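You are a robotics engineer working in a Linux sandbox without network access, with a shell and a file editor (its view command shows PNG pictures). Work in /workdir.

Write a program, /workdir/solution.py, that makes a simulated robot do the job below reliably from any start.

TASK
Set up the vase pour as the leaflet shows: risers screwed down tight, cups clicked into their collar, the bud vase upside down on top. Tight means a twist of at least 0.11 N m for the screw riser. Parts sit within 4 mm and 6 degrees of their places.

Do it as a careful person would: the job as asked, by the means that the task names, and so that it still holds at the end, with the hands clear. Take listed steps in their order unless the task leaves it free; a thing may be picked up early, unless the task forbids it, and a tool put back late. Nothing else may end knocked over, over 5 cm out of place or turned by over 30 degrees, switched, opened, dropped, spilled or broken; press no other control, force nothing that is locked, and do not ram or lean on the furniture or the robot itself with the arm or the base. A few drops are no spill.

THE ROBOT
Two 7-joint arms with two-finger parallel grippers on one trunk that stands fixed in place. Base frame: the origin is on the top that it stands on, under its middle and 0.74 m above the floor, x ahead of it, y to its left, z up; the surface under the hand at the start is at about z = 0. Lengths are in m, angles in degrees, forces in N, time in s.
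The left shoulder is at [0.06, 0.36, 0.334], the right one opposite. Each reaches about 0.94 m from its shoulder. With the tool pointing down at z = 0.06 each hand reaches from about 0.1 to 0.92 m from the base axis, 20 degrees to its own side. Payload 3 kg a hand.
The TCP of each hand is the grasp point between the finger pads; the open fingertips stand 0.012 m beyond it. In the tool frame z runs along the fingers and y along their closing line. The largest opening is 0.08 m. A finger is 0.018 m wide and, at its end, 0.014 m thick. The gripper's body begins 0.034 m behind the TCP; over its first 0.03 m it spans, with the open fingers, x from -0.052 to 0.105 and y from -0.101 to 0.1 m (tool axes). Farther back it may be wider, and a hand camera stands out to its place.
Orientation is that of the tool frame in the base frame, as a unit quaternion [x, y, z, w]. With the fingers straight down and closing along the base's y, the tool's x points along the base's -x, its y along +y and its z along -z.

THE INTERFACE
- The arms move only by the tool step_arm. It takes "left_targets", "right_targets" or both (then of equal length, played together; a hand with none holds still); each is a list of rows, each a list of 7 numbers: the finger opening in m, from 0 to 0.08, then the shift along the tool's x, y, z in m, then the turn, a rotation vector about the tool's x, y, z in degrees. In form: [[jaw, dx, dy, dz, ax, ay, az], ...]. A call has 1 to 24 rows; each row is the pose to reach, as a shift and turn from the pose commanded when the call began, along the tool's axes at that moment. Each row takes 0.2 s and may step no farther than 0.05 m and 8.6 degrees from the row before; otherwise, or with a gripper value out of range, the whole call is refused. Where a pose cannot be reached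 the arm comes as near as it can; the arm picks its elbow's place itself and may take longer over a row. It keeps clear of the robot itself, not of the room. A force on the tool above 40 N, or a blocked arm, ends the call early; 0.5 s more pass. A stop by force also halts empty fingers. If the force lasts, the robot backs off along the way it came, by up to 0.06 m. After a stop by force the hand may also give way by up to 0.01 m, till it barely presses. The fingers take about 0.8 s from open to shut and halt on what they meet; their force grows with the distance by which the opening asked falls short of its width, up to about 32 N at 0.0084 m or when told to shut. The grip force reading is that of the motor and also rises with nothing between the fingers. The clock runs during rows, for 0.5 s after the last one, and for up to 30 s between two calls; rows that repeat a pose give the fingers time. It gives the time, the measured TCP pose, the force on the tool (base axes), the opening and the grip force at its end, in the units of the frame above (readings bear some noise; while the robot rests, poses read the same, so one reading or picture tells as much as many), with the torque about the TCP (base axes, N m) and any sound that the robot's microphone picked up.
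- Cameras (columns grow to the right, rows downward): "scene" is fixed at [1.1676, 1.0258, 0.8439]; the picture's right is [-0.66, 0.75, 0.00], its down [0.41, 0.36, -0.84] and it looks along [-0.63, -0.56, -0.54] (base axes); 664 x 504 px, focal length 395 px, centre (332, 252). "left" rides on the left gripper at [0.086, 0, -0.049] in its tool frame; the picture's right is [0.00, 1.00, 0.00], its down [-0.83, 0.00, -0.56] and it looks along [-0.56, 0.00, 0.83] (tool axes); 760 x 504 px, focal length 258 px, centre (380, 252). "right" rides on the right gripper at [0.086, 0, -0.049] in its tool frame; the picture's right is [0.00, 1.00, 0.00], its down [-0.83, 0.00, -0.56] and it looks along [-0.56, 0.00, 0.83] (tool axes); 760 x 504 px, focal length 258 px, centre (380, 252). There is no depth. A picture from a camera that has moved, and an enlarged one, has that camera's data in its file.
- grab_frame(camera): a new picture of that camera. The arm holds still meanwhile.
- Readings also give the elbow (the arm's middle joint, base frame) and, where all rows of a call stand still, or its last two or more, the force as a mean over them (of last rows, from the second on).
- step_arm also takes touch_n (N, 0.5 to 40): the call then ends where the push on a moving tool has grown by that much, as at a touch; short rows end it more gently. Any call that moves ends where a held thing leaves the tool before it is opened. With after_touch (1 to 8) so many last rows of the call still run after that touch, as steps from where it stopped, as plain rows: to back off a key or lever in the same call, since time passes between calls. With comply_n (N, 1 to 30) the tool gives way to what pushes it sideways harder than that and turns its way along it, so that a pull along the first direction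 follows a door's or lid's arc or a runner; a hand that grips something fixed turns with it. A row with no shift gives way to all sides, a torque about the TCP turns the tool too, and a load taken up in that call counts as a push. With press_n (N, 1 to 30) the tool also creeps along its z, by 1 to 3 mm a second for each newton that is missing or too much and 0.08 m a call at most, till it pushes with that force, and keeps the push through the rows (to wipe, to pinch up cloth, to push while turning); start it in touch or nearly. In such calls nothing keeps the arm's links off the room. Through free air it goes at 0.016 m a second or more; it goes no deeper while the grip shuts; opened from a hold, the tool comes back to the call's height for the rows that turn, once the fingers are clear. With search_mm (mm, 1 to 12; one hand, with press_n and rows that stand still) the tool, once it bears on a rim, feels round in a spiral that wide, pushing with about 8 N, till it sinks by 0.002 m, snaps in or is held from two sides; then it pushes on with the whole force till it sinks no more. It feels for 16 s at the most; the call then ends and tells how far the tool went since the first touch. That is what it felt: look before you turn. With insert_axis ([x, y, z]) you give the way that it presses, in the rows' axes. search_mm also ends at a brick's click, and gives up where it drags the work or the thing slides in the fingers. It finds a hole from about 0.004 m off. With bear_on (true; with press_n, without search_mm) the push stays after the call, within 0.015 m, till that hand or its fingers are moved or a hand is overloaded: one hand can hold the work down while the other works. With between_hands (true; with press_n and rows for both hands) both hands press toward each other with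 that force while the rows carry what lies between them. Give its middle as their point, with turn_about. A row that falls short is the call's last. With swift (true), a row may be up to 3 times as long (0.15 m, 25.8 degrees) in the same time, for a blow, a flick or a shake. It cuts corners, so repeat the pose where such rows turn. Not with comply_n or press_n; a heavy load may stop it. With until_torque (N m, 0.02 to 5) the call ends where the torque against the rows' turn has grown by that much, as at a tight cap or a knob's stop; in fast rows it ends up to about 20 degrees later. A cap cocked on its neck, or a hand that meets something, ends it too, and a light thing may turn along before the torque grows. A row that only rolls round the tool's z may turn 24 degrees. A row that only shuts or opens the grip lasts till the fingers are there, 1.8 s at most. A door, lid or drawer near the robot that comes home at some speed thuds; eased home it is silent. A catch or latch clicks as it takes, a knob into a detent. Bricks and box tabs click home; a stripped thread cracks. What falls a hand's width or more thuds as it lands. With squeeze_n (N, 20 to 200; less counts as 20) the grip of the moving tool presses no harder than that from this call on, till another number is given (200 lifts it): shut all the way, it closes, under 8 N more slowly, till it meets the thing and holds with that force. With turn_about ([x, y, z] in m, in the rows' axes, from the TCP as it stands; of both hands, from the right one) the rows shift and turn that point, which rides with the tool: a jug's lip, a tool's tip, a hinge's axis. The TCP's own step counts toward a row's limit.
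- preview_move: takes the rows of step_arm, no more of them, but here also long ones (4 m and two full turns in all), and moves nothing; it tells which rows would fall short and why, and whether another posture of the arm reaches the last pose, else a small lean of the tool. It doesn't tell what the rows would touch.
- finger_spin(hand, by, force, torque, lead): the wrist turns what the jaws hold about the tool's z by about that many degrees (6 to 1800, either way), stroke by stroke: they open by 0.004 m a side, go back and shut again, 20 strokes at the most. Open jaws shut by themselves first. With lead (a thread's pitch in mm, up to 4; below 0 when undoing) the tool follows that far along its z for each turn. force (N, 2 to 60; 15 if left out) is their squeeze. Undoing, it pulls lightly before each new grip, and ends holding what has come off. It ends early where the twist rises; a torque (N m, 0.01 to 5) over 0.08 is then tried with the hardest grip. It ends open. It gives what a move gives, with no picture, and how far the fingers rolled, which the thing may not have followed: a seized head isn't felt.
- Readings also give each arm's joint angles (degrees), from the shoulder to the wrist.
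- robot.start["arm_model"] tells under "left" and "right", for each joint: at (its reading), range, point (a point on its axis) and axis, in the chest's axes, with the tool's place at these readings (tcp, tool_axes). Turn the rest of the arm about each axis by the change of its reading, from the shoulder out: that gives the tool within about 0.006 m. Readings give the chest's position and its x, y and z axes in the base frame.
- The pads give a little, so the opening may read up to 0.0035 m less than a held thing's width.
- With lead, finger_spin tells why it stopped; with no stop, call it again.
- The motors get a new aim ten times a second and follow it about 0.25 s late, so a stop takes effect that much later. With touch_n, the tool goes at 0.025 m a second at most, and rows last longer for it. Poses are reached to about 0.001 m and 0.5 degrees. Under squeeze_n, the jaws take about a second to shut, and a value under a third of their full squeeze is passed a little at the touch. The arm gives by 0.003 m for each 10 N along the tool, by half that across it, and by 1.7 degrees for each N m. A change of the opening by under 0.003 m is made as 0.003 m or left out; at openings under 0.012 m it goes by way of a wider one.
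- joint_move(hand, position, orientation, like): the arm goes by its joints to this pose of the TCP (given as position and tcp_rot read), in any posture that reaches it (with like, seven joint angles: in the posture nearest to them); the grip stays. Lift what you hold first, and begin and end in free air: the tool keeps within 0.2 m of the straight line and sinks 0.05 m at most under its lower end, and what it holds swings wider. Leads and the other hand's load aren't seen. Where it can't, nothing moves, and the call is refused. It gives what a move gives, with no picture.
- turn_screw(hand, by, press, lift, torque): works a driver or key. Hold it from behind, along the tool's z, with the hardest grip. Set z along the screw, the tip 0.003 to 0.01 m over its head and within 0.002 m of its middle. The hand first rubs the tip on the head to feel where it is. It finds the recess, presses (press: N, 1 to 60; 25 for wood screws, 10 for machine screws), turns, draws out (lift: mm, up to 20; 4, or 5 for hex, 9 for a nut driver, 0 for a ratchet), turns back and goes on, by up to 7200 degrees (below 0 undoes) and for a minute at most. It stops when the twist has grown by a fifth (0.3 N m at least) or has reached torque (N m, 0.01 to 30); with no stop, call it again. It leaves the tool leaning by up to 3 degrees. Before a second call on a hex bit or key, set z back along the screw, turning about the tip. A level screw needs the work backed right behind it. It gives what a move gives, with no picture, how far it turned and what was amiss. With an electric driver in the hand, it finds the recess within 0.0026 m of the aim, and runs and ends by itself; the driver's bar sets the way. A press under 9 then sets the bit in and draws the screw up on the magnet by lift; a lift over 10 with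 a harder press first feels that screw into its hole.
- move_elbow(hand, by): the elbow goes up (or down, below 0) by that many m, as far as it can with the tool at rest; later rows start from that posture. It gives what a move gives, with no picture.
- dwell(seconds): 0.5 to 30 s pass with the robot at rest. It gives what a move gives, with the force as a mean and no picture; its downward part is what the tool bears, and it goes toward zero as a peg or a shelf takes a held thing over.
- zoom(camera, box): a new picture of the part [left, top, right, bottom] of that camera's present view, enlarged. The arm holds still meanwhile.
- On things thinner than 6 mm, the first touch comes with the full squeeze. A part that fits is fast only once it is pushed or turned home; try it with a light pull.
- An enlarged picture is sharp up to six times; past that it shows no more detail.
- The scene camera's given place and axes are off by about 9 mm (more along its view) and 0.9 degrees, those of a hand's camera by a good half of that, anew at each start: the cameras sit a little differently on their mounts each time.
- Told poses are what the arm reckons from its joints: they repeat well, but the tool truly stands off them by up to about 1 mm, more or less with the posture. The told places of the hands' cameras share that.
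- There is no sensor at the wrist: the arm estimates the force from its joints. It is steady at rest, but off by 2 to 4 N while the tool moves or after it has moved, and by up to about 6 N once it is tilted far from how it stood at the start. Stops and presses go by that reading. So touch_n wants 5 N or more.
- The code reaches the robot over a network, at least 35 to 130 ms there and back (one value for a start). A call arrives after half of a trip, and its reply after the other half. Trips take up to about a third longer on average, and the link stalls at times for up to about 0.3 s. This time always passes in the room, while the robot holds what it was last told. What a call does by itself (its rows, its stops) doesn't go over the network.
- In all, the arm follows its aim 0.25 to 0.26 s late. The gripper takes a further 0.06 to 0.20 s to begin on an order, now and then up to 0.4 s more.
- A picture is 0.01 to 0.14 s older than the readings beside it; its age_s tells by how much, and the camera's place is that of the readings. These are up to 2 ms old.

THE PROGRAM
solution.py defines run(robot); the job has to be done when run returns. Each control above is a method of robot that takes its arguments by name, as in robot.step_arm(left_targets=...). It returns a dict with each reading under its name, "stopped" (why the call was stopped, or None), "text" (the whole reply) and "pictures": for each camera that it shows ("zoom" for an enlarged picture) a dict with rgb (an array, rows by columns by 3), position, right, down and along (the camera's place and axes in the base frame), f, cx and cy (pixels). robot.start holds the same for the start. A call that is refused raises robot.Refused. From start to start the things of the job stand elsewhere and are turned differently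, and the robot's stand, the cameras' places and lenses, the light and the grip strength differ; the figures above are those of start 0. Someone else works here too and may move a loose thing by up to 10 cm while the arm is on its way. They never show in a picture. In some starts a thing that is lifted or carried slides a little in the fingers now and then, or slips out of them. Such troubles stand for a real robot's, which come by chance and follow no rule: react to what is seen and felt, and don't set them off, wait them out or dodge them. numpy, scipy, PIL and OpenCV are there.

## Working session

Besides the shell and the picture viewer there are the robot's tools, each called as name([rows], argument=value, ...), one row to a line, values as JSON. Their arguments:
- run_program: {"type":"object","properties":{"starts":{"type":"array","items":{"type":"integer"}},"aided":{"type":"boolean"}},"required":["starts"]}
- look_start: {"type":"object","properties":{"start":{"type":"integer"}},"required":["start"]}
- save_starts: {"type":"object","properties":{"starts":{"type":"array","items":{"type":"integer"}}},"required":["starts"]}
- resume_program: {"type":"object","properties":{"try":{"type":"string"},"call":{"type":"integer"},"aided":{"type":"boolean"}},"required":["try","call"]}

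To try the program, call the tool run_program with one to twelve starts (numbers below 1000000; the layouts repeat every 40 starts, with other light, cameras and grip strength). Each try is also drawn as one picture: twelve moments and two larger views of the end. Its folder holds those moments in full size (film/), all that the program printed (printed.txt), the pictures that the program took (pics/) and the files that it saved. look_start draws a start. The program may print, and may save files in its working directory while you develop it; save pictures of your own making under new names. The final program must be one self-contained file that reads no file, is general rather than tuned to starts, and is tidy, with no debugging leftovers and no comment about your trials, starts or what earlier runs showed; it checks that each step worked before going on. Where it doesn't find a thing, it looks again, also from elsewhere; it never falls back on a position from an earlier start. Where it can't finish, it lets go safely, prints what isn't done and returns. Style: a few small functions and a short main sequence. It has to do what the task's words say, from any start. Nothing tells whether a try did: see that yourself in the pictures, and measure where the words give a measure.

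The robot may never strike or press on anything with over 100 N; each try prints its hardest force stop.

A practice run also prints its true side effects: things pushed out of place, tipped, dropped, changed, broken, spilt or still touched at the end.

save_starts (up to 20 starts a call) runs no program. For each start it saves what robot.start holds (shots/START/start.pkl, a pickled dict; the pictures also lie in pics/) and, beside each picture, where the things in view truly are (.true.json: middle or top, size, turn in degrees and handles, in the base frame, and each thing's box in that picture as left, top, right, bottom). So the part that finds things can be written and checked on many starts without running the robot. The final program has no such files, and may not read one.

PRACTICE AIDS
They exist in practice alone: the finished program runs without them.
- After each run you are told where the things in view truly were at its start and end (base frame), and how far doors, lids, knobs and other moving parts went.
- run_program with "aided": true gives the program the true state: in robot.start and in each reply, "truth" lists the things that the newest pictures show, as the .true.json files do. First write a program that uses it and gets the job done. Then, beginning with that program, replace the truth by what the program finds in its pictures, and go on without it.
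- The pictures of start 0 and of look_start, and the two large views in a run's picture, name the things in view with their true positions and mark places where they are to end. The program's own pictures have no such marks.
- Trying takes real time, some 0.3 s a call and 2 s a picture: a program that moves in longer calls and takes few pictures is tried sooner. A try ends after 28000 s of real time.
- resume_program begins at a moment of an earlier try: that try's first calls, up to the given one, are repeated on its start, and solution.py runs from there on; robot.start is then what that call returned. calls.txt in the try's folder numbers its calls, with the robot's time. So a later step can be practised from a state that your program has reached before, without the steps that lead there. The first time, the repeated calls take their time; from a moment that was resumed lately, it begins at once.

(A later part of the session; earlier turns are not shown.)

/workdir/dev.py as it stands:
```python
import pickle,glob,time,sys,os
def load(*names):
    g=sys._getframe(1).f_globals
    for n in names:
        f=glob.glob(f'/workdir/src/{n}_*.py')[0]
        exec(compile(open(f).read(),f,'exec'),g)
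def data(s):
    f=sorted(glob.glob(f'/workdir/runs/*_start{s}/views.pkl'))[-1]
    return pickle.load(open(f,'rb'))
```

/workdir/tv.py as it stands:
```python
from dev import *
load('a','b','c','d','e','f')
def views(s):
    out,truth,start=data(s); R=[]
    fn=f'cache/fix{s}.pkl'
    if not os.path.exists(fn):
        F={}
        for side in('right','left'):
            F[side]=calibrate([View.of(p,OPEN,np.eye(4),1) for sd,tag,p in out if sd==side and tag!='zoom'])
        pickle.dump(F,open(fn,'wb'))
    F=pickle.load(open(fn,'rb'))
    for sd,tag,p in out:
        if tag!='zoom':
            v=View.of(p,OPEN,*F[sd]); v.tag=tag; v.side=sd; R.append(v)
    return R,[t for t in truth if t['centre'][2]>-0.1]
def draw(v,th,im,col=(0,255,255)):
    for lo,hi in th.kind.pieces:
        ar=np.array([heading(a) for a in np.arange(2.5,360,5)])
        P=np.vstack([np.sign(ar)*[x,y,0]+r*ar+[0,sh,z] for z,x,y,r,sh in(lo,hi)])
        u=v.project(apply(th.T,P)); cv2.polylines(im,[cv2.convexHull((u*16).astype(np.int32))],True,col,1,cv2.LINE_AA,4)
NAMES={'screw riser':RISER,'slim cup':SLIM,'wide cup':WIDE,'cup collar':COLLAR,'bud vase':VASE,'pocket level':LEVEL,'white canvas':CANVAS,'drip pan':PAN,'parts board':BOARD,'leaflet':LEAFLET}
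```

```bash
cd /workdir && cat src/e_see.py src/d_cam.py
```

```text
# ---------------------------------------------------------------- finding things in pictures

def outline(views, paint):
    """Rays through the outlines of a paint's patches: eye, direction, outward normal and angular length of each."""
    found = [np.zeros((0, 10))]
    for view in views:
        inside = cv2.erode(view.clear, np.ones((7, 7)), borderValue=0)
        for contour in cv2.findContours(view.masks[paint], cv2.RETR_LIST, cv2.CHAIN_APPROX_NONE)[0]:
            pixels = contour[:, 0]
            if len(pixels) > 30:
                chord = unit(np.roll(pixels, -3, 0) - np.roll(pixels, 3, 0))
                edge = pixels + 0.45 * chord[:, ::-1] * [-1, 1]
                rays = view.rays(edge)
                normals = unit(np.cross(rays, view.rays(edge + chord)))
                table = np.column_stack([np.tile(view.eye, (len(rays), 1)), rays, normals, np.full(len(rays), 1 / view.f)])
                found.append(table[inside[pixels[:, 1], pixels[:, 0]] > 0])
    return np.vstack(found)


def rays_near(thing, rays, most):
    off = np.linalg.norm(np.cross(thing.middle - rays[:, :3], rays[:, 3:6]), axis=1)
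    near = rays[off < thing.kind.reach + 0.015]
    stride = 1 + len(near) // most
    return near[::stride] * np.r_[np.ones(9), stride]


def grazes(thing, rays):
    """For outline rays: their nearest point to the thing, and their gap to it (large if it faces away)."""
    eyes, directions, normals = rays[:, :3], rays[:, 3:6], rays[:, 6:9]
    points = eyes + directions * np.sum((thing.middle - eyes) * directions, 1, keepdims=True)
    for span, count in ((1, 21), (0.1, 7), (0.025, 7)):
        along = points[:, None] + directions[:, None] * np.linspace(-span, span, count)[:, None] * thing.kind.reach
        gaps = thing.distance(along)
        points = along[np.arange(len(rays)), gaps.argmin(1)]
    facing = thing.distance(points + 0.004 * normals) - thing.distance(points - 0.004 * normals) > 0.002
    return points, np.where(facing, gaps.min(1), 1)


def fit(thing, rays, free=ANY_MOTION, scales=(8, 6, 4, 3, 2, 1.5, 1, 1)):
    """A copy of a thing, moved by the motions in free till the outline rays graze it."""
    for scale in np.array(scales) / 1000:
        near = rays_near(thing, rays, 400 if scale > 0.0015 else 1200)
        points, gaps = grazes(thing, near)
        J = np.hstack([near[:, 6:9], np.cross(points - thing.middle, near[:, 6:9])])
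        weights = 1 / (1 + (gaps / scale) ** 2) ** 2
        damping = np.diag([1, 1, 1] + [thing.kind.reach ** 2] * 3) / 2
        v = free.T @ np.linalg.solve(free @ (J.T * weights @ J + damping) @ free.T, free @ (J.T @ (weights * gaps)))
        thing = Thing(thing.kind, pose(thing.middle + v[:3], nudge(v)[:3, :3] @ thing.T[:3, :3]))
    return thing


def support(thing, views, rays):
    """The share of a thing's outline that the views bear out."""
    expected = 0.05
    for view in views:
        hull = cv2.convexHull(view.project(thing.skin).astype(np.int32))
        expected += np.sum(cv2.polylines(np.zeros_like(view.clear), [hull], True, 1) & view.clear) / view.f
    near = rays_near(thing, rays, 2000)
    return np.sum(near[:, 9] * np.exp(-(grazes(thing, near)[1] / (0.0014 + 0.006 * thing.kind.reach)) ** 2)) / expected


def best_fit(kind, starts, views, rays, free, doubt=lambda thing: 0):
    """The best of the fits from several starting poses, and its support; doubt counts against a fit."""
    fits = [fit(Thing(kind, T), rays, free) for T in starts]
    return max(((thing, support(thing, views, rays)) for thing in fits), key=lambda pair: pair[1] - doubt(pair[0]))


def settled(thing):
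    """The nearest pose in which a thing would stand or lie on level ground."""
    kind, up = thing.kind, thing.T[2, :3]
    if kind.round and abs(up[2]) < 0.7:
        rests = [unit(unit(up * (X + Y)) + Z * slope) for slope in np.arange(-0.2, 0.2, 0.004)]
        rest = max(rests, key=lambda rest: (kind.skin @ rest).min())
    else:
        rest = max([X, Y, Z, -X, -Y, -Z], key=lambda rest: rest @ up)
    return thing.T @ pose(rot=turn(np.cross(rest, up), angle(rest, up)))


def refit(thing, views, doubt=None):
    """A thing fitted anew, resting level if that suits the views, and its support; in doubt also the other way round."""
    kind, rays = thing.kind, outline(views, thing.kind.paint)
    if doubt and kind.round:
        best, backing = best_fit(kind, [thing.T, thing.T @ FLIP], views, rays, ANY_MOTION,
                                 lambda fitted: doubt(fitted) + 0.04 * (fitted.axis @ thing.axis < 0))
    else:
        best, backing = best_fit(kind, [thing.T], views, rays, ANY_MOTION)
    level, level_backing = best_fit(kind, [settled(best)], views, rays, LEVEL_MOTION)
    return (level, level_backing) if level_backing > 0.94 * backing else (best, backing)


def lacks_vial(level, views):
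    """Whether the views look at the face of the level that is taken for its top, and no vial shows there."""
    face = apply(level.T, floor_grid((-0.012, 0.013), (-0.003, 0.004), LEVEL.height / 2, 0.003))
    facing = [view for view in views if angle(view.eye - level.middle, level.axis) < 70]
    return facing and all(view.sample(view.masks["yellow"], face).mean() < 0.1 for view in facing)


def occupied(views, paint, points):
    """How surely each point lies in something of this paint; a view in which other parts hide it has no say."""
    votes, voters = 0, 0
    for view in views:
        others = view.masks["red"] | view.masks["green"] | view.masks["blue"] | view.masks["grey"] * (paint == "board")
        votes = votes + view.sample(view.clear & view.masks[paint], points).astype(np.float32)
        voters = voters + view.sample(view.clear & (view.masks[paint] | 1 - others), points).astype(np.float32)
    return np.where(voters >= 2, (votes / np.maximum(voters, 1)) ** 3, 0.3)


def vacated(thing, view):
    """Whether the bare ground shows where a thing should be."""
    core = apply(thing.T, 0.7 * thing.kind.skin)
    bare = view.clear & (view.masks["wood"] | view.masks["grey"]) & 1 - view.masks[thing.kind.paint]
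    return view.sample(bare, core).mean() > 0.2


def rested(kind, rot, spot):
    """The pose in which a thing that is turned by rot just touches the ground at the height of spot."""
    return pose(spot - Z * (kind.skin @ rot[2]).min(), rot)


def resting_turns(kind):
    if kind.round:
        return [axes(Z), axes(-Z)][:1 if kind is RISER else 2] + [axes(heading(a)) for a in range(0, 360, 20)]
    yaws = range(-135, -44, 5) if kind is LEAFLET else range(0, 180, 6)
    return [turn(Z, a) @ axes(up).T for a in yaws for up in ((Z, Y, X) if kind is LEVEL else (Z,))]


def search(kind, count, views, known=(), ground=0.0, free=FLAT_MOTION, least=0.4, doubt=lambda thing: 0):
    """Finds up to count things of a kind anywhere on the desk, apart from the known ones."""
    z = ground + min(0.016, 1.4 * kind.half.min())
    grid = floor_grid((0.05, 0.9), (-0.72, 0.72), z, 0.003)
    span = 0.003 * (int(kind.reach / 0.003) + 4)
    patch = floor_grid((-span, span + 0.001), (-span, span + 0.001), z, 0.003)
    taken, rays = occupied(views, kind.paint, grid), outline(views, kind.paint)
    rests, scores, found = [rested(kind, rot, Z * ground) for rot in resting_turns(kind)], [], []
    for thing in known:
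        taken[(thing.kind.paint == kind.paint) & (thing.distance(grid + Z * (thing.middle[2] - z)) < 0)] = 0
    for T in rests:
        gap = Thing(kind, T).distance(patch)
        core, halo = gap < 0, (gap > 0.003) & (gap < 0.012)
        scores.append(cv2.filter2D(taken, -1, core / core.sum() - 0.6 * halo / halo.sum(), borderType=cv2.BORDER_CONSTANT))
    scores = np.array(scores)
    for thing in known:
        scores[:, thing.distance(grid) < 0] = 0
    for _ in range(count + 6):
        _, row, col = np.unravel_index(scores.argmax(), scores.shape)
        window = np.s_[max(row - 4, 0):row + 5, max(col - 4, 0):col + 5]
        local = scores[(slice(None), *window)].reshape(len(rests), -1)
        if len(found) == count or local.max() < 0.15:
            break
        starts = [shifted(rests[k], grid[window].reshape(-1, 3)[local[k].argmax()] * [1, 1, 0])
                  for k in np.argsort(-local.max(1))[:10] if local[k].max() > 0.7 * local.max()]
        best, backing = best_fit(kind, starts, views, rays, free, doubt)
        scores[:, np.linalg.norm(grid - grid[row, col], axis=2) < max(0.015, 0.25 * kind.reach)] = 0
        apart = all(thing.distance(best.middle) > 0.4 * kind.half.min() for thing in [*known, *found])
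        if backing - doubt(best) > least and apart:
            found.append(best)
            scores[:, best.distance(grid) < 0.004] = 0
    return found


# ---------------------------------------------------------------- watching what is held

SLIDES = np.array([pose((x / 1000, 0, z / 1000), turn(Y, a))
                   for x, z, a in product(range(-14, 15), range(-14, 15), range(-21, 22, 3))])


def creases(thing, view):
    """Points on the rims and flanks of a thing that a view shows, and the way in which each edge runs."""
    around, found = np.array([heading(a) for a in range(0, 360, 9)]), []
    for piece in thing.kind.pieces:
        rims = [apply(thing.T, np.clip(around * 1.7, -1, 1) * (x, y, 0) + r * around + z * Z) for z, x, y, r, _ in piece]
        hull = np.vstack(rims)[cv2.convexHull(np.float32(view.project(np.vstack(rims))), returnPoints=False)[:, 0]]
        for loop in (*rims, hull):
            found += [np.linspace((a, b - a), (b, b - a), 1 + int(np.linalg.norm(b - a) / 0.003), endpoint=False)
                      for a, b in zip(loop, np.roll(loop, 1, 0)) if loop is not hull or abs((b - a) @ thing.axis) > 0.001]
    points, tangents = np.vstack(found).transpose(1, 0, 2)
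    sight = points + np.multiply.outer((0.002, 0.005, 0.01, 0.02, 0.04), unit(view.eye - points))
    shown = (thing.distance(sight).min(0) > -0.0004) | (thing.kind is VASE)
    return points[shown], tangents[shown]


def edge_strength(view, points, slopes):
    """For sets of points, how plainly the view shows an edge through each that has its slope (in eighths of a half turn)."""
    image = np.log(cv2.GaussianBlur(view.rgb.astype(np.float32), (0, 0), 1.2) + 15)
    gradient = np.stack([cv2.Sobel(image, -1, *order, scale=1 / 8) for order in ((1, 0), (0, 1))], -1)
    strength = np.zeros(points.shape[:2])
    for slope in set(slopes):
        along, across = np.abs(gradient @ np.float32(turn(Z, 22.5 * slope)[:2, :2])).max(2).transpose(2, 0, 1)
        edges = np.where(view.clear, 1 - 1 / (1 + 25 * np.maximum(across - along, 0)), np.float32(0.1))
        strength[:, slopes == slope] = view.sample(cv2.GaussianBlur(edges, (0, 0), 1.2), points[:, slopes == slope])
    return strength


def slide_between(held, before, after):
    """How a thing has slid between the pads from one view to the next, and by how far; all in the tool frame."""
    before, after = replace(before, told=MOUNT), replace(after, told=MOUNT)
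    points, tangents = creases(held, before)
    slopes = np.round(bearing((before.project(points + 0.01 * tangents) - before.project(points)).T) / 22.5) % 8
    beside = points + np.multiply.outer(np.linspace(-0.0025, 0.0025, 21), unit(np.cross(tangents, points - before.eye)))
    strength = edge_strength(before, beside, slopes)
    points, weights = beside[strength.argmax(0), np.arange(len(points))], strength.max(0) ** 2
    moved = carried(beads(points, 0), SLIDES)[..., :3]
    distances = np.linalg.norm(moved - points, axis=2).mean(1)
    best = np.argmax(edge_strength(after, moved, slopes) @ weights / weights.sum() - 28 * distances)
    return SLIDES[best], distances[best]


# ---------------------------------------------------------------- cameras

MOUNT = pose([0.086, 0, -0.049], axes([-0.5625, 0, 0.8269], Y))
DESK_COLOUR = np.array([132, 110, 87])


def paint_masks(rgb):
    """Which pixels of a white-balanced picture show which paint; gleams and stains within a patch belong to it."""
    image = np.log(cv2.GaussianBlur(rgb.astype(np.float32), (0, 0), 0.7) + 6)
    warm, yellow, light = image[..., 0] - image[..., 1], image[..., 1] - image[..., 2], image[..., 1] - np.log(116)
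    green, blue = (warm < -0.06) & (yellow > 0.12), (warm < -0.07) & (yellow < 0.12)
    wood = (np.abs(warm - 0.22) < 0.14) & (yellow > 0.12) & (light > -0.9)
    usual = cv2.blur((light + yellow) * wood, (251, 251)) / (cv2.blur(wood * 1.0, (251, 251)) + 1e-6)
    glass = (warm < np.where(light < -0.1, 0.08, -0.05)) & (yellow < 0.35) & (light > -1.1)
    glass &= cv2.blur(blue * 1.0, (61, 61)) > 0.02
    pink = warm - 1.5 * np.abs(yellow) > 0.14
    masks = {"red": (warm > 0.45) | pink, "green": green, "blue": blue | glass, "teal": warm < -0.08,
             "level": green | ((light < -0.55) & (warm + yellow < 0.3)), "grey": warm + yellow < 0.22,
             "wood": wood, "board": wood & (light + yellow > usual + 0.1),
             "yellow": (np.abs(warm) < 0.15) & (yellow > 0.6) & (light > 0)}
    for paint, mask in masks.items():
        _, labels, stats, _ = cv2.connectedComponentsWithStats((~mask).astype(np.uint8), connectivity=4)
        holes = stats[:, cv2.CC_STAT_AREA] < {"grey": 8000, "wood": 300}.get(paint, 1200)
        masks[paint] = (mask | holes[labels]).astype(np.uint8)
    return masks


@dataclass
class View:
    """A picture with its camera: told is the reported pose, fix corrects the mount and gain the colours."""
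    rgb: np.ndarray
    told: np.ndarray
    f: float
    middle: np.ndarray
    jaw: float
    fix: np.ndarray
    gain: np.ndarray

    @classmethod
    def of(cls, picture, jaw, fix, gain):
        rot = Rotation.from_matrix(np.transpose([picture[k] for k in ("right", "down", "along")])).as_matrix()
        middle = np.array([picture["cx"], picture["cy"]]) - 0.5
        return cls(np.asarray(picture["rgb"], np.uint8), pose(picture["position"], rot), picture["f"], middle, jaw, fix, gain)

    @cached_property
    def T(self):
        return self.told @ self.fix

    @property
    def eye(self):
        return self.T[:3, 3]

    @cached_property
    def masks(self):
        return paint_masks(self.rgb * self.gain)

    @cached_property
    def clear(self):
        """Mask of the pixels that the camera's own hand does not hide."""
        mask = np.ones(self.rgb.shape[:2], np.uint8)
        tool = self.told @ inverse(MOUNT)
        for middle, half in [*finger_boxes(self.jaw), ([0, 0, -0.055], [0.024, 0.1, 0.018])]:
            corners = apply(tool, middle + CORNERS * (np.array(half) + 0.0012))
            cv2.fillConvexPoly(mask, cv2.convexHull(self.project(corners).astype(np.int32)), 0)
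        return mask

    def project(self, points):
        local = apply(inverse(self.T), points)
        return np.clip(self.middle + self.f * local[..., :2] / np.maximum(local[..., 2:], 1e-3), -5000, 5000)

    def rays(self, pixels):
        flat = (np.asarray(pixels, float) - self.middle) / self.f
        return unit(np.concatenate([flat, np.ones_like(flat[..., :1])], -1) @ self.T[:3, :3].T)

    def sample(self, image, points):
        """What an image of this view holds at a grid or a list of points in the room; 0 outside the picture."""
        pixels = self.project(points).astype(np.float32)
        values = cv2.remap(image, pixels.reshape(-1, *pixels.shape[-2:]), None, cv2.INTER_LINEAR)
        return values.reshape(pixels.shape[:-1] + image.shape[2:])


def eye_pose(eye, yaw, pitch):
    """The tool pose that puts the hand's camera at eye."""
    rot = downward(yaw, pitch)
    return pose(eye - rot @ MOUNT[:3, 3], rot)


def floor_grid(x_range, y_range, z, pitch):
    x, y = np.meshgrid(np.arange(*x_range, pitch), np.arange(*y_range, pitch), indexing="ij")
    return np.stack([x, y, np.full_like(x, z)], -1)


def track_marks(views, reach):
    """Follows paint marks near the middle of the table through the views: pixels, NaN where unseen."""
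    pitch, half = 0.0008, 11
    grid = floor_grid((0.25, 0.8), (-0.45, 0.45), 0.006, pitch)
    maps, valid = [], []
    for view in views:
        lab = view.sample(cv2.cvtColor(view.rgb.astype(np.float32) / 255, cv2.COLOR_RGB2LAB), grid)
        maps.append(lab * np.float32([0.3, 1, 1]))
        valid.append(cv2.erode(view.sample(view.clear, grid), np.ones((2 * half + 1,) * 2)))
    edge = half + reach + 1
    tracks = []
    for first in range(0, len(views), 2):
        inner = np.pad(valid[first][edge:-edge, edge:-edge], edge)
        marks = cv2.goodFeaturesToTrack(maps[first][..., 1] - 0.5 * maps[first][..., 2], 100, 0.003, 9, mask=inner, blockSize=9)
        for col, row in marks[:, 0].astype(int):
            patch = maps[first][row - half:row + half + 1, col - half:col + half + 1]
            track = np.full((len(views), 2), np.nan)
            for k, view in enumerate(views):
                match = cv2.matchTemplate(maps[k][row - edge:row + edge + 1, col - edge:col + edge + 1], patch, cv2.TM_CCOEFF_NORMED)
                i, j = np.array(np.unravel_index(match[1:-1, 1:-1].argmax(), (2 * reach + 1,) * 2)) + 1
                if match[i, j] > 0.85 and valid[k][row + i - reach - 1, col + j - reach - 1]:
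                    di, dj = vertex(*match[i - 1:i + 2, j]), vertex(*match[i, j - 1:j + 2])
                    track[k] = view.project(grid[row, col] + pitch * np.array([i + di - reach - 1, j + dj - reach - 1, 0]))
            if np.isfinite(track[:, 0]).sum() >= 4:
                tracks.append(track)
    return np.array(tracks)


def vertex(before, peak, after):
    """Where the parabola through three even samples has its top."""
    return np.clip(0.5 * (after - before) / np.maximum(2 * peak - before - after, 1e-9), -1, 1)


def ray_misses(views, tracks):
    """By how far each ray misses the point where the rays of its track meet best."""
    seen = np.isfinite(tracks[..., 0])
    rays = np.stack([view.rays(np.nan_to_num(tracks[:, k])) for k, view in enumerate(views)], 1)
    eyes = np.array([view.eye for view in views])
    across = (np.eye(3) - rays[..., None] * rays[..., None, :]) * seen[..., None, None]
    points = np.linalg.solve(across.sum(1), np.einsum("tvij,vj->ti", across, eyes)[..., None])[..., 0]
    return np.einsum("tvij,tvj->tvi", across, points[:, None] - eyes), points


def calibrate(views):
    """The correction of a hand camera's mount under which its views agree, and the gain that evens out its colours."""
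    v = np.zeros(6)
    for reach in (22, 6):
        tracks = track_marks([replace(view, fix=nudge(v)) for view in views], reach)
        if len(tracks) < 12:
            raise Trouble("too few marks on the table to calibrate a hand camera")

        def misses(v):
            return ray_misses([replace(view, fix=nudge(v)) for view in views], tracks)[0]

        for limit in (0.002, 0.0008, 0.0006):
            v = least_squares(lambda v: np.r_[misses(v).ravel(), v * 0.005], v, loss="cauchy", f_scale=limit / 2).x
            worst = np.linalg.norm(misses(v), axis=2).max(1)
            tracks = tracks[worst <= max(2 * limit, np.median(worst))]
    grid = floor_grid((0.35, 0.7), (-0.5, 0.5), 0, 0.01)
    desk = np.vstack([view.sample(view.rgb, grid)[view.sample(view.clear, grid) > 0] for view in views])
    return nudge(v), DESK_COLOUR / np.median(desk, 0)
```

```bash
cd /workdir && cat mock.py && cat mall.sh && timeout 500 python3 mock.py 9 -v 2>&1 | tail -60
```

```text
import sys,pickle,time,os,glob,types,traceback
m=types.ModuleType('sol'); sys.modules['sol']=m; G=m.__dict__
for f in sorted(glob.glob('/workdir/src/[a-w]_*.py')): exec(compile(open(f).read(),f,'exec'),G)
globals().update({k:v for k,v in G.items() if not k.startswith('__')})
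from dev import data
KINDS={k.name:k for k in(RISER,SLIM,WIDE,COLLAR,VASE,LEVEL,CANVAS,PAN,BOARD,LEAFLET)}
NAMES={'screw riser':RISER,'slim cup':SLIM,'wide cup':WIDE,'cup collar':COLLAR,'bud vase':VASE,'pocket level':LEVEL,'white canvas':CANVAS}
def get_scene(s):
    fn=f'cache/scene{s}.pkl'
    if os.path.exists(fn): return pickle.load(open(fn,'rb'))
    out,truth,start=data(s); F=pickle.load(open(f'cache/fix{s}.pkl','rb'))
    sides=[[View.of(p,OPEN,*F[sd]) for sd,tag,p in out if sd==side and (tag=='sur' or (s<12 and tag=='cal' and False))] for side in('right','left')]
    sc=Scene()
    map_room(sc,sides[0]+sides[1],[View.of(p,OPEN,*F[sd]) for sd,tag,p in out if tag=='cal'])
    find_parts(sc,sides); found=sc.loose
    for t in truth:
        k=NAMES.get(t['name'])
        if k and not any(f.kind is k and np.linalg.norm(f.middle-t['centre'])<0.008 for f in found):
            print(s,'from truth',t['name'],t['centre'],t['tilt'])
            if k is VASE: found=[f for f in found if f.kind is not k]
            found.append(Thing(k,pose(t['centre'],axes(turn(Z,t['yaw']-90)@turn(Y,t['tilt'])@Z*(-1 if k is VASE else 1)))))
    for f in found:
        if abs(f.axis[2])>0.99: f.T=pose(f.middle,axes(Z*f.axis[2],f.T[:3,0]))
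    sc.loose=found
    pickle.dump(sc,open(fn,'wb')); return pickle.load(open(fn,'rb'))
class Refused(Exception): pass
class Robot:
    Refused=Refused
    def __init__(s,start):
        s.start=start; s.K={k:Chain(start,k) for k in('left','right')}; s.q={k:np.radians(start[k+'_joint angles']) for k in s.K}; s.w={k:0.08 for k in s.K}; s.t=0; s.n=0; s.pics=0
        s.start=dict(start,**s.reply())
    def T(s,k): return s.K[k].forward(s.q[k][None])[0][0]
    def reply(s,**kw):
        r={'stopped':None,'text':'snap','clock':s.t}
        for k in s.K:
            T=s.T(k); r.update({k+'_position':T[:3,3],k+'_tcp_rot':Rotation.from_matrix(T[:3,:3]).as_quat(),k+'_joint angles':np.degrees(s.q[k]),k+'_width':s.w[k],k+'_force':[0,0,0],k+'_mean force':[0,0,0],k+'_wrist_torque':[0,0,0]})
        return dict(r,**kw)
    def step_arm(s,left_targets=None,right_targets=None,**kw):
        for k,rows in(('left',left_targets),('right',right_targets)):
            if rows:
                assert len(rows)<=24
                T0=s.T(k); P=[T0@pose(r[1:4],Rotation.from_rotvec(r[4:],degrees=True).as_matrix()) for r in rows]
                for A,B in zip([T0]+P,P):
                    assert np.linalg.norm((A-B)[:3,3])<=0.05 and Rotation.from_matrix(A[:3,:3].T@B[:3,:3]).magnitude()<=np.radians(8.6)
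                    q,ok=s.K[k].solve(s.q[k][None],B,12); s.q[k]=q[0]
                    if not ok[0] or s.K[k].room(q[0])<0: print('   !! row not reached',k,s.K[k].room(q[0]))
                jaw=rows[-1][0]
                if jaw==0 and s.w[k]>0.062 or jaw==0 and not s.arms[k].held:
                    T=s.T(k); ys=np.arange(0.045,0,-0.0002); w=0
                    for th in s.scene.loose+s.scene.built[4:]:
                        d=th.distance(apply(T,ys[:,None,None]*Y+np.outer((-0.006,0.003,0.012),Z))).min(1)
                        if (d<0).any(): w=max(w,2*ys[(d<0).argmax()])
                    if not s.arms[k].held: s.w[k]=0.04 if left_targets and right_targets else w
                elif jaw>0: s.w[k]=jaw
                n=len(rows)
        s.t+=0.6+0.2*n; s.n+=1; return s.reply()
    def joint_move(s,hand,position,orientation,like):
        q,ok=s.K[hand].solve(np.radians(like)[None],pose(position,Rotation.from_quat(orientation).as_matrix()),12); assert ok[0]
        s.q[hand]=q[0]; s.t+=2.2; s.n+=1; return s.reply()
    def finger_spin(s,hand,**kw):
        s.t+=165; s.w[hand]=0.055
        th=min(s.scene.loose,key=lambda t:np.linalg.norm(t.middle-s.T(hand)[:3,3])); pass
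        return s.reply(text='twist',stopped='the twist at the wrist rose',**{'fingers rolled':2100})
    def dwell(s,seconds):
        s.t+=seconds; d=(s.T('left')-s.T('right'))[:3,3]; return s.reply(left_force=unit(d)*2*max(0,0.226-np.linalg.norm(d))*1200)
def trial(s,verbose=False):
    sc0=get_scene(s); _,_,start=data(s); R=Robot(start); R.arms={}
    def survey(arms,scene):
        for a in arms: R.arms[a.side]=a
        R.scene=scene
        if not scene.pan:
            scene.__dict__.update(sc0.__dict__); scene.cleared=np.zeros(3)
            for t in [*scene.loose,scene.pan,*scene.boards]: t.kind=KINDS[t.kind.name]
    G['survey']=survey
    def look(self): R.pics+=1; return None
    G['Arm'].look=look; G['vacated']=lambda *a:False; G['check_hold']=lambda *a:0; G['follow_pan']=lambda *a:None
    G['refit']=lambda th,v,d=None:(th,1); G['lacks_vial']=lambda *a:False; G['outline']=lambda *a:None; G['fit']=lambda th,*a:th
    def sink(self,goal): self.slide(shifted(goal,Z*(0.012 if self.held or self.jaw==0 else 0.008)),step=0.002); return True
    G['Arm'].sink=sink
    G['let_down']=lambda arms,grips,level:G['carry'](arms,grips,shifted(G['held_canvas'](arms,grips),-Z*0.018))
    if 'pc0' not in G: G['pc0']=G['plan_carry']
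    def pc(arms,c,p):
        t=time.time(); r=G['pc0'](arms,c,p); print('   carry',r[1],'turn %.0f'%wrap(bearing(r[0][:3,0])-bearing(c.T[:3,0])),[(np.round((c.T@g)[:2,3],2).tolist(),round(angle(g[:3,2],-Z)),'out' if g[2,0]<0 else 'in') for g,_ in r[2]],'t %.0f'%(time.time()-t)); return r
    G['plan_carry']=pc
    if 'pd0' not in G: G['pd0']=G['put_down']
    def pd(arm,goals):
        th=G['pd0'](arm,goals)
        if verbose: print('      put',th.kind.name,th.middle.round(3),'tilt %.0f'%angle(th.axis,Z))
        return th
    G['put_down']=pd
    if verbose:
        if 'gl0' not in G: G['gl0']=G['Arm'].glide
        def gl(self,goal,exits=()):
            top=[0]; mv=self.move
            def move(T,**k): top[0]=max(top[0],T[2,3]); mv(T,**k)
            self.move=move; t=time.time(); r=G['gl0'](self,goal,exits); del self.move; print('      glide',r,'top %.3f goal %.3f tilt %.0f t %.1f'%(top[0],goal[2,3],angle(goal[:3,2],-Z),time.time()-t)); return r
        G['Arm'].glide=gl
        if 'pp0' not in G: G['pp0']=G['plan_pick']
        def pp(arm,thing,goals,depth):
            t=time.time(); r=G['pp0'](arm,thing,goals,depth); T=r[1]@r[0]
            print('   pick',arm.side,thing.kind.name,np.round(thing.middle,3),'tilt %.0f'%angle(thing.axis,Z),'tool tilt %.0f'%angle(T[:3,2],-Z),'cam z %.2f'%T[2,0],'pitch %.0f'%angle(r[0][:3,2],-Z),'t %.1f'%(time.time()-t)); return r
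        G['plan_pick']=pp
    t=time.time(); G['run'](R); print(s,'sim %.0f s, calls %d, pics %d, cpu %.0f'%(R.t,R.n,R.pics,time.time()-t),'built',len(R.scene.built),flush=True)
if __name__=='__main__':
    for s in [a for a in sys.argv[1:] if a!='-v']:
        try: trial(int(s),'-v' in sys.argv)
        except Exception: traceback.print_exc()
(python3 mock.py 0 2 4 6 8 10 12 14 16 $1 > o1.txt 2>&1 &  python3 mock.py 1 3 5 7 9 11 13 15 $1 > o2.txt 2>&1; wait); cat o1.txt o2.txt | uniq -c | cut -c5-200
Setback: no room to handle the riser
   pick right riser [ 0.622 -0.104  0.021] tilt 108 tool tilt 11 cam z 0.19 pitch 97 t 0.8
      glide True top 0.090 goal 0.041 tilt 8 t 0.1
      put riser [ 0.675 -0.4    0.018] tilt 90
   pick right riser [ 0.675 -0.4    0.018] tilt 90 tool tilt 30 cam z 0.50 pitch 60 t 0.4
      glide False top 0.000 goal 0.057 tilt 44 t 0.2
      put riser [ 0.465 -0.28   0.035] tilt 0
   pick right riser [ 0.465 -0.28   0.032] tilt 0 tool tilt 0 cam z -0.00 pitch 0 t 0.6
      glide True top 0.090 goal 0.073 tilt 0 t 0.1
   pick right riser [ 0.639 -0.244  0.027] tilt 91 tool tilt 31 cam z -0.51 pitch 60 t 0.5
      glide True top 0.075 goal 0.060 tilt 52 t 0.1
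      put riser [ 0.585 -0.16   0.034] tilt 0
   pick right riser [ 0.585 -0.16   0.032] tilt 0 tool tilt 0 cam z -0.00 pitch 0 t 0.5
      glide True top 0.110 goal 0.073 tilt 0 t 0.1
   pick right riser [ 0.678 -0.296  0.031] tilt 0 tool tilt 0 cam z -0.00 pitch 0 t 0.6
      glide True top 0.090 goal 0.073 tilt 0 t 0.1
   pick right riser [ 0.62  -0.314  0.028] tilt 88 tool tilt 20 cam z -0.35 pitch 67 t 1.4
      glide True top 0.061 goal 0.060 tilt 60 t 0.1
      put riser [ 0.675 -0.295  0.034] tilt 0
   pick right riser [ 0.675 -0.295  0.032] tilt 0 tool tilt 0 cam z -0.00 pitch 0 t 0.6
      glide True top 0.110 goal 0.073 tilt 0 t 0.2
Setback: no room to carry the canvas
   pick left vase [0.478 0.24  0.061] tilt 180 tool tilt 67 cam z 0.92 pitch 112 t 2.3
      glide True top 0.110 goal 0.081 tilt 67 t 0.1
      put vase [0.405 0.08  0.052] tilt 180
Setback: no room to carry the canvas
   pick left wide cup [0.464 0.489 0.043] tilt 10 tool tilt 10 cam z 0.17 pitch 0 t 0.5
      glide True top 0.096 goal 0.081 tilt 0 t 0.0
      put wide cup [0.435 0.515 0.038] tilt 0
Setback: no room to carry the canvas
   pick left wide cup [0.435 0.515 0.038] tilt 0 tool tilt 0 cam z -0.00 pitch 0 t 0.5
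      glide True top 0.091 goal 0.081 tilt 0 t 0.0
      put wide cup [0.435 0.515 0.038] tilt 0
Setback: no room to carry the canvas
   pick left wide cup [0.435 0.515 0.038] tilt 0 tool tilt 0 cam z -0.00 pitch 0 t 0.4
      glide True top 0.091 goal 0.081 tilt 0 t 0.0
      put wide cup [0.435 0.515 0.038] tilt 0
Setback: no room to carry the canvas
   pick left wide cup [0.435 0.515 0.038] tilt 0 tool tilt 0 cam z -0.00 pitch 0 t 0.5
      glide True top 0.091 goal 0.081 tilt 0 t 0.0
      put wide cup [0.435 0.515 0.038] tilt 0
Setback: no room to carry the canvas
   pick left wide cup [0.435 0.515 0.038] tilt 0 tool tilt 0 cam z -0.00 pitch 0 t 0.5
      glide True top 0.091 goal 0.081 tilt 0 t 0.0
      put wide cup [0.435 0.515 0.038] tilt 0
Setback: no room to carry the canvas
   pick left wide cup [0.435 0.515 0.038] tilt 0 tool tilt 0 cam z -0.00 pitch 0 t 0.5
      glide True top 0.091 goal 0.081 tilt 0 t 0.0
      put wide cup [0.435 0.515 0.038] tilt 0
Setback: no room to carry the canvas
   pick left wide cup [0.435 0.515 0.038] tilt 0 tool tilt 0 cam z 0.00 pitch 0 t 0.5
      glide True top 0.091 goal 0.081 tilt 0 t 0.0
      put wide cup [0.435 0.515 0.038] tilt 0
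Setback: no room to carry the canvas
Not done: canvas, level, wide cup, collar, slim cup, vase
9 sim 1256 s, calls 325, pics 150, cpu 118 built 4
```

```bash
cd /workdir && cat t29.py; cat pv.py; ls shots/9 shots/9/pics
```

```text
from pv import *
arms,sc=world('runs/022_start12',4,12)
c=[t for t in sc.loose if t.kind is CANVAS][0]; print([(t.kind.name,t.middle.round(3)) for t in sc.loose])
goal,h,holds=plan_carry(arms,c,place_of(sc,CANVAS))
for arm,(g,q) in zip(arms,holds):
    T=c.T@g; print(T[:3].round(3)); gaps=sc.gaps(carried(hand_balls(0.056),T[None]),[c])[0]
    print([(t.kind.name,round(x*1000,1)) for t,x in zip([o for o in sc.obstacles() if o is not c],gaps[1:]) if x<0.02])
# helpers: views from a run's saved pictures
from dev import *
load('a','b','c','d','e','f','g','h','i','j','k')
import json
from PIL import Image
exec('def draw'+open('tv.py').read().split('def draw')[1])
KINDS={k.name:k for k in(RISER,SLIM,WIDE,COLLAR,VASE,LEVEL,CANVAS,PAN,BOARD,LEAFLET)}
def state(d): return pickle.load(open(sorted(glob.glob(d+'/state_*'),key=lambda f:int(f.split('call')[-1][:-4]))[0],'rb'))
def pics(d): return sorted((f for f in glob.glob(d+'/pics/*_*.png') if 'scene' not in f and '/000_' not in f),key=lambda f:int(f.split('/')[-1].split('_')[0]))
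def view(f,st,jaw=0.08):
    j=json.load(open(f[:-4]+'.json')); j=j.get('camera',j) if isinstance(j.get('camera'),dict) else j
    j['rgb']=np.array(Image.open(f).convert('RGB')); return View.of(j,jaw,*st['cam'][1 if 'left' in f else 0])
def world(d,step,s):
    st=pickle.load(open(glob.glob(f'{d}/state_{step}_*')[0],'rb')); sc=Scene(); sc.pan,sc.desk=Thing(PAN,st['pan']),st['desk']
    for k in('fixed','boards','built','loose'): setattr(sc,k,[Thing(KINDS[n],T) if n in KINDS else cuboid((0,0,0),2*h,T) for n,T,h in st[k]])
    class R: start=pickle.load(open(f'shots/{s}/start.pkl','rb'))
    arms=[Arm(R,k,sc) for k in('right','left')]; arms[0].other,arms[1].other=arms[::-1]
    return arms,sc
import re
def grabs(d):
    """DEV call number -> picture file"""
    log=open(d+'/log.txt').read(); refused=[int(m) for m in re.findall(r'^(\d+)\|\d+ +REFUSED',log,re.M)]
    calls=[int(l.split()[0]) for l in open(d+'/calls.txt') if 'grab_frame' in l]
    if not any('refused' in l for l in open(d+'/calls.txt')):
        out=[]
        for c in calls:
            for r in refused: c+= c>=r
            out.append(c)
        calls=out
    return dict(zip(calls,pics(d)))
def refits(pat,name=None):
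    """close looks: (label, kind, estimate middle, truth middle, true tilt, true yaw, views)"""
    R=[]
    for d in sorted(glob.glob('runs/'+pat)):
        g=grabs(d); st=state(d); cs=sorted(g)
        for m in re.finditer(r'^(\d+)\|\d+ refit (.*?) \[(.*?)\] tilt (\S+) yaw (\S+) \| err \[(.*?)\] tilt (\S+) yaw (\S+) sup (\S+)',open(d+'/log.txt').read(),re.M):
            if name and m[2]!=name: continue
            n=int(m[1]); est=np.array(m[3].split(),float)/1000; tr=est-np.array(m[6].split(),float)/1000
            cc=[c for c in cs if c<=n][-2:]
            R.append(dict(label=f'{d[5:]}:{n}',kind=KINDS[m[2]],est=est,tilt=float(m[4]),yaw=float(m[5]),truth=tr,ttilt=float(m[7]),tyaw=float(m[8]),sup=float(m[9]),views=[view(g[c],st) for c in cc]))
    return R
shots/9:
pics
start.pkl

shots/9/pics:
000_left.json
000_left.png
000_left.true.json
000_right.json
000_right.png
000_right.true.json
000_scene.json
000_scene.png
000_scene.true.json
```

```bash
cd /workdir && cat src/a_geom.py src/b_kin.py
```

```text
"""Builds the pouring rig of the leaflet: risers, canvas, level, wide cup, collar, slim cup, vase."""
from contextlib import suppress
from dataclasses import dataclass, replace
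from functools import cached_property
from itertools import product

import cv2
import numpy as np
from scipy.optimize import least_squares
from scipy.spatial.transform import Rotation

X, Y, Z = np.eye(3)
OPEN = 0.08
ANY_MOTION = np.eye(6)
FLAT_MOTION, LEVEL_MOTION = ANY_MOTION[[0, 1, 5]], ANY_MOTION[[0, 1, 2, 5]]


class Trouble(Exception):
    """A step did not work out."""


class Refusal(Trouble):
    """The robot would not take a call."""


class Blocked(Trouble):
    """The hand has no room at a point."""

    def __init__(self, text, point):
        super().__init__(text)
        self.point = point


# ---------------------------------------------------------------- geometry

def unit(v):
    v = np.asarray(v, float)
    return v / (np.linalg.norm(v, axis=-1, keepdims=True) + 1e-12)


def turn(axis, degrees):
    return Rotation.from_rotvec(unit(axis) * np.radians(degrees)).as_matrix()


def heading(degrees):
    return turn(Z, degrees) @ X


def bearing(v):
    return np.degrees(np.arctan2(v[1], v[0]))


def angle(a, b):
    return np.degrees(np.arccos(np.clip(unit(a) @ unit(b), -1, 1)))


def flat_gap(a, b):
    return np.linalg.norm((a - b)[:2])


def wrap(degrees, period=360):
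    return (degrees + period / 2) % period - period / 2


def axes(z, x=None):
    """A rotation whose z axis is z and whose x axis is as near to x as can be."""
    z = unit(z)
    x = np.eye(3)[np.argmin(np.abs(z))] if x is None else x
    x = unit(x - z * (x @ z))
    return np.column_stack([x, np.cross(z, x), z])


def pose(p=(0, 0, 0), rot=np.eye(3)):
    T = np.eye(4)
    T[:3, :3], T[:3, 3] = rot, p
    return T


FLIP = pose(rot=turn(X, 180))


def shifted(T, by):
    return pose(T[:3, 3] + by, T[:3, :3])


def apply(T, points):
    return np.asarray(points) @ T[:3, :3].T + T[:3, 3]


def inverse(T):
    return pose(-T[:3, :3].T @ T[:3, 3], T[:3, :3].T)


def nudge(v):
    """The small motion given by three shifts and a rotation vector."""
    return pose(v[:3], Rotation.from_rotvec(v[3:6]).as_matrix())


def downward(yaw, pitch=0):
    """Fingers down; at yaw 0 the camera looks ahead, and pitch swings it back."""
    return turn(Z, yaw) @ turn(Y, pitch) @ np.diag([-1.0, 1.0, -1.0])


def raised(T, level):
    return shifted(T, Z * max(level - T[2, 3], 0))


def line(A, B, step, degrees):
    """Evenly spaced poses from A (left out) to B."""
    shift = B[:3, 3] - A[:3, 3]
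    spin = Rotation.from_matrix(A[:3, :3].T @ B[:3, :3]).as_rotvec()
    n = max(1, int(np.ceil(max(np.linalg.norm(shift) / step, np.degrees(np.linalg.norm(spin)) / degrees))))
    return [pose(A[:3, 3] + shift * t, A[:3, :3] @ Rotation.from_rotvec(spin * t).as_matrix())
            for t in np.arange(1, n + 1) / n]


def arch(A, B, level, step, degrees):
    """Poses from A (left out) up to level, across and down to B."""
    stops = [A, raised(A, level), raised(B, level), B]
    return np.array([T for a, b in zip(stops, stops[1:]) if np.any(a != b) for T in line(a, b, step, degrees)] or [B])
# ---------------------------------------------------------------- arm kinematics

class Chain:
    """One arm's kinematics, for a batch of postures at a time."""

    def __init__(self, start, side):
        model = start["arm_model"][side]
        chest = pose(start["chest position"], np.transpose(start["chest axes"]))
        self.zero, self.limits = np.radians(model["at"]), np.radians(model["range"])
        self.points, self.axes = apply(chest, model["point"]), unit(model["axis"]) @ chest[:3, :3].T
        tool = Rotation.from_matrix(np.transpose(model["tool_axes"])).as_matrix()
        self.tool = chest @ pose(model["tcp"], tool)
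        self.cross = np.array([np.cross(np.eye(3), a) for a in self.axes])

    def forward(self, q):
        """Tool poses, and a point and the direction of every joint's axis."""
        rot, shift = np.broadcast_to(np.eye(3), (len(q), 3, 3)), np.zeros((len(q), 3))
        points, directions = [], []
        for point, axis, K, a in zip(self.points, self.axes, self.cross, (q - self.zero).T[:, :, None, None]):
            points.append(rot @ point + shift)
            directions.append(rot @ axis)
            rot = rot @ (np.eye(3) + np.sin(a) * K + (1 - np.cos(a)) * (K @ K))
            shift = points[-1] - rot @ point
        T = np.tile(np.eye(4), (len(q), 1, 1))
        T[:, :3, :3], T[:, :3, 3] = rot, shift
        return T @ self.tool, np.stack(points, 1), np.stack(directions, 1)

    def solve(self, q, goal, rounds, free=np.ones(7)):
        """Least joint motion toward goal, as the arm itself does it. Gives postures and which arrived."""
        for _ in range(rounds):
            T, points, directions = self.forward(q)
            spin = Rotation.from_matrix(goal[..., :3, :3] @ T[:, :3, :3].transpose(0, 2, 1)).as_rotvec()
            error = np.hstack([goal[..., :3, 3] - T[:, :3, 3], spin])
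            if np.abs(error).max() < 2e-4:
                break
            J = np.concatenate([np.cross(directions, T[:, None, :3, 3] - points), directions], 2) * free[:, None]
            step = (J @ np.linalg.solve(J.transpose(0, 2, 1) @ J + 1e-4 * np.eye(6), error[..., None]))[..., 0]
            q = q + step / np.maximum(1, np.abs(step).max(1, keepdims=True) / 0.4)
        return q, np.abs(error).max(1) < 1e-3

    def room(self, q):
        """Degrees left to the nearest joint limit or to a stretched elbow."""
        margin = np.minimum(q - self.limits[:, 0], self.limits[:, 1] - q).min(-1)
        return np.minimum(np.degrees(margin), np.degrees(q[..., 3]) - 35)

    def strain(self, q):
        """A cost for a swung-out elbow, a twisted forearm and joints near their limits."""
        return (q[..., 2] / 1.2) ** 2 + (q[..., 4] / 2) ** 2 + np.maximum(1 - self.room(q) / 25, 0)

    def postures(self, goal):
        """Elbow-up postures that reach goal, the most comfortable first."""
        swivel = np.radians([0, 20, -20, 40, -40, 65, -65])
        q = np.tile(np.radians([0, 15, 0, 110, 0, 60, 0]), (len(swivel), 1))
        wrist = goal[:3, 3] - 0.23 * goal[:3, 2] - self.points[0]
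        q[:, 0], q[:, 2] = np.arctan2(wrist[1], wrist[0]) * self.axes[0, 2] - swivel, swivel
        have = self.forward(q[:1])[0][0]
        twist = Rotation.from_matrix(have[:3, :3].T @ goal[:3, :3]).as_quat()
        q[:, 6] += 2 * np.arctan2(twist[2], twist[3]) * np.sign(self.axes[6] @ self.tool[:3, 2])
        q, arrived = self.solve(q, goal, 25, np.array([1.0, 1, 0, 1, 1, 1, 1]))
        middle = self.limits.mean(1)
        q = middle + wrap(q - middle, 2 * np.pi)
        return [q[i] for i in np.argsort(self.strain(q)) if arrived[i] and self.room(q[i]) > 8]

    def follow(self, q, poses):
        """The postures that the arm passes through along poses, or None if it cannot follow them."""
        path, least = [], min(5, self.room(q) - 1)
        for T in poses:
            ahead, arrived = self.solve(q[None], T, 6)
            if not arrived[0] or self.room(ahead[0]) < least or np.abs(ahead[0] - q).max() > 0.5:
                return None
            q = ahead[0]
            path.append(q)
```

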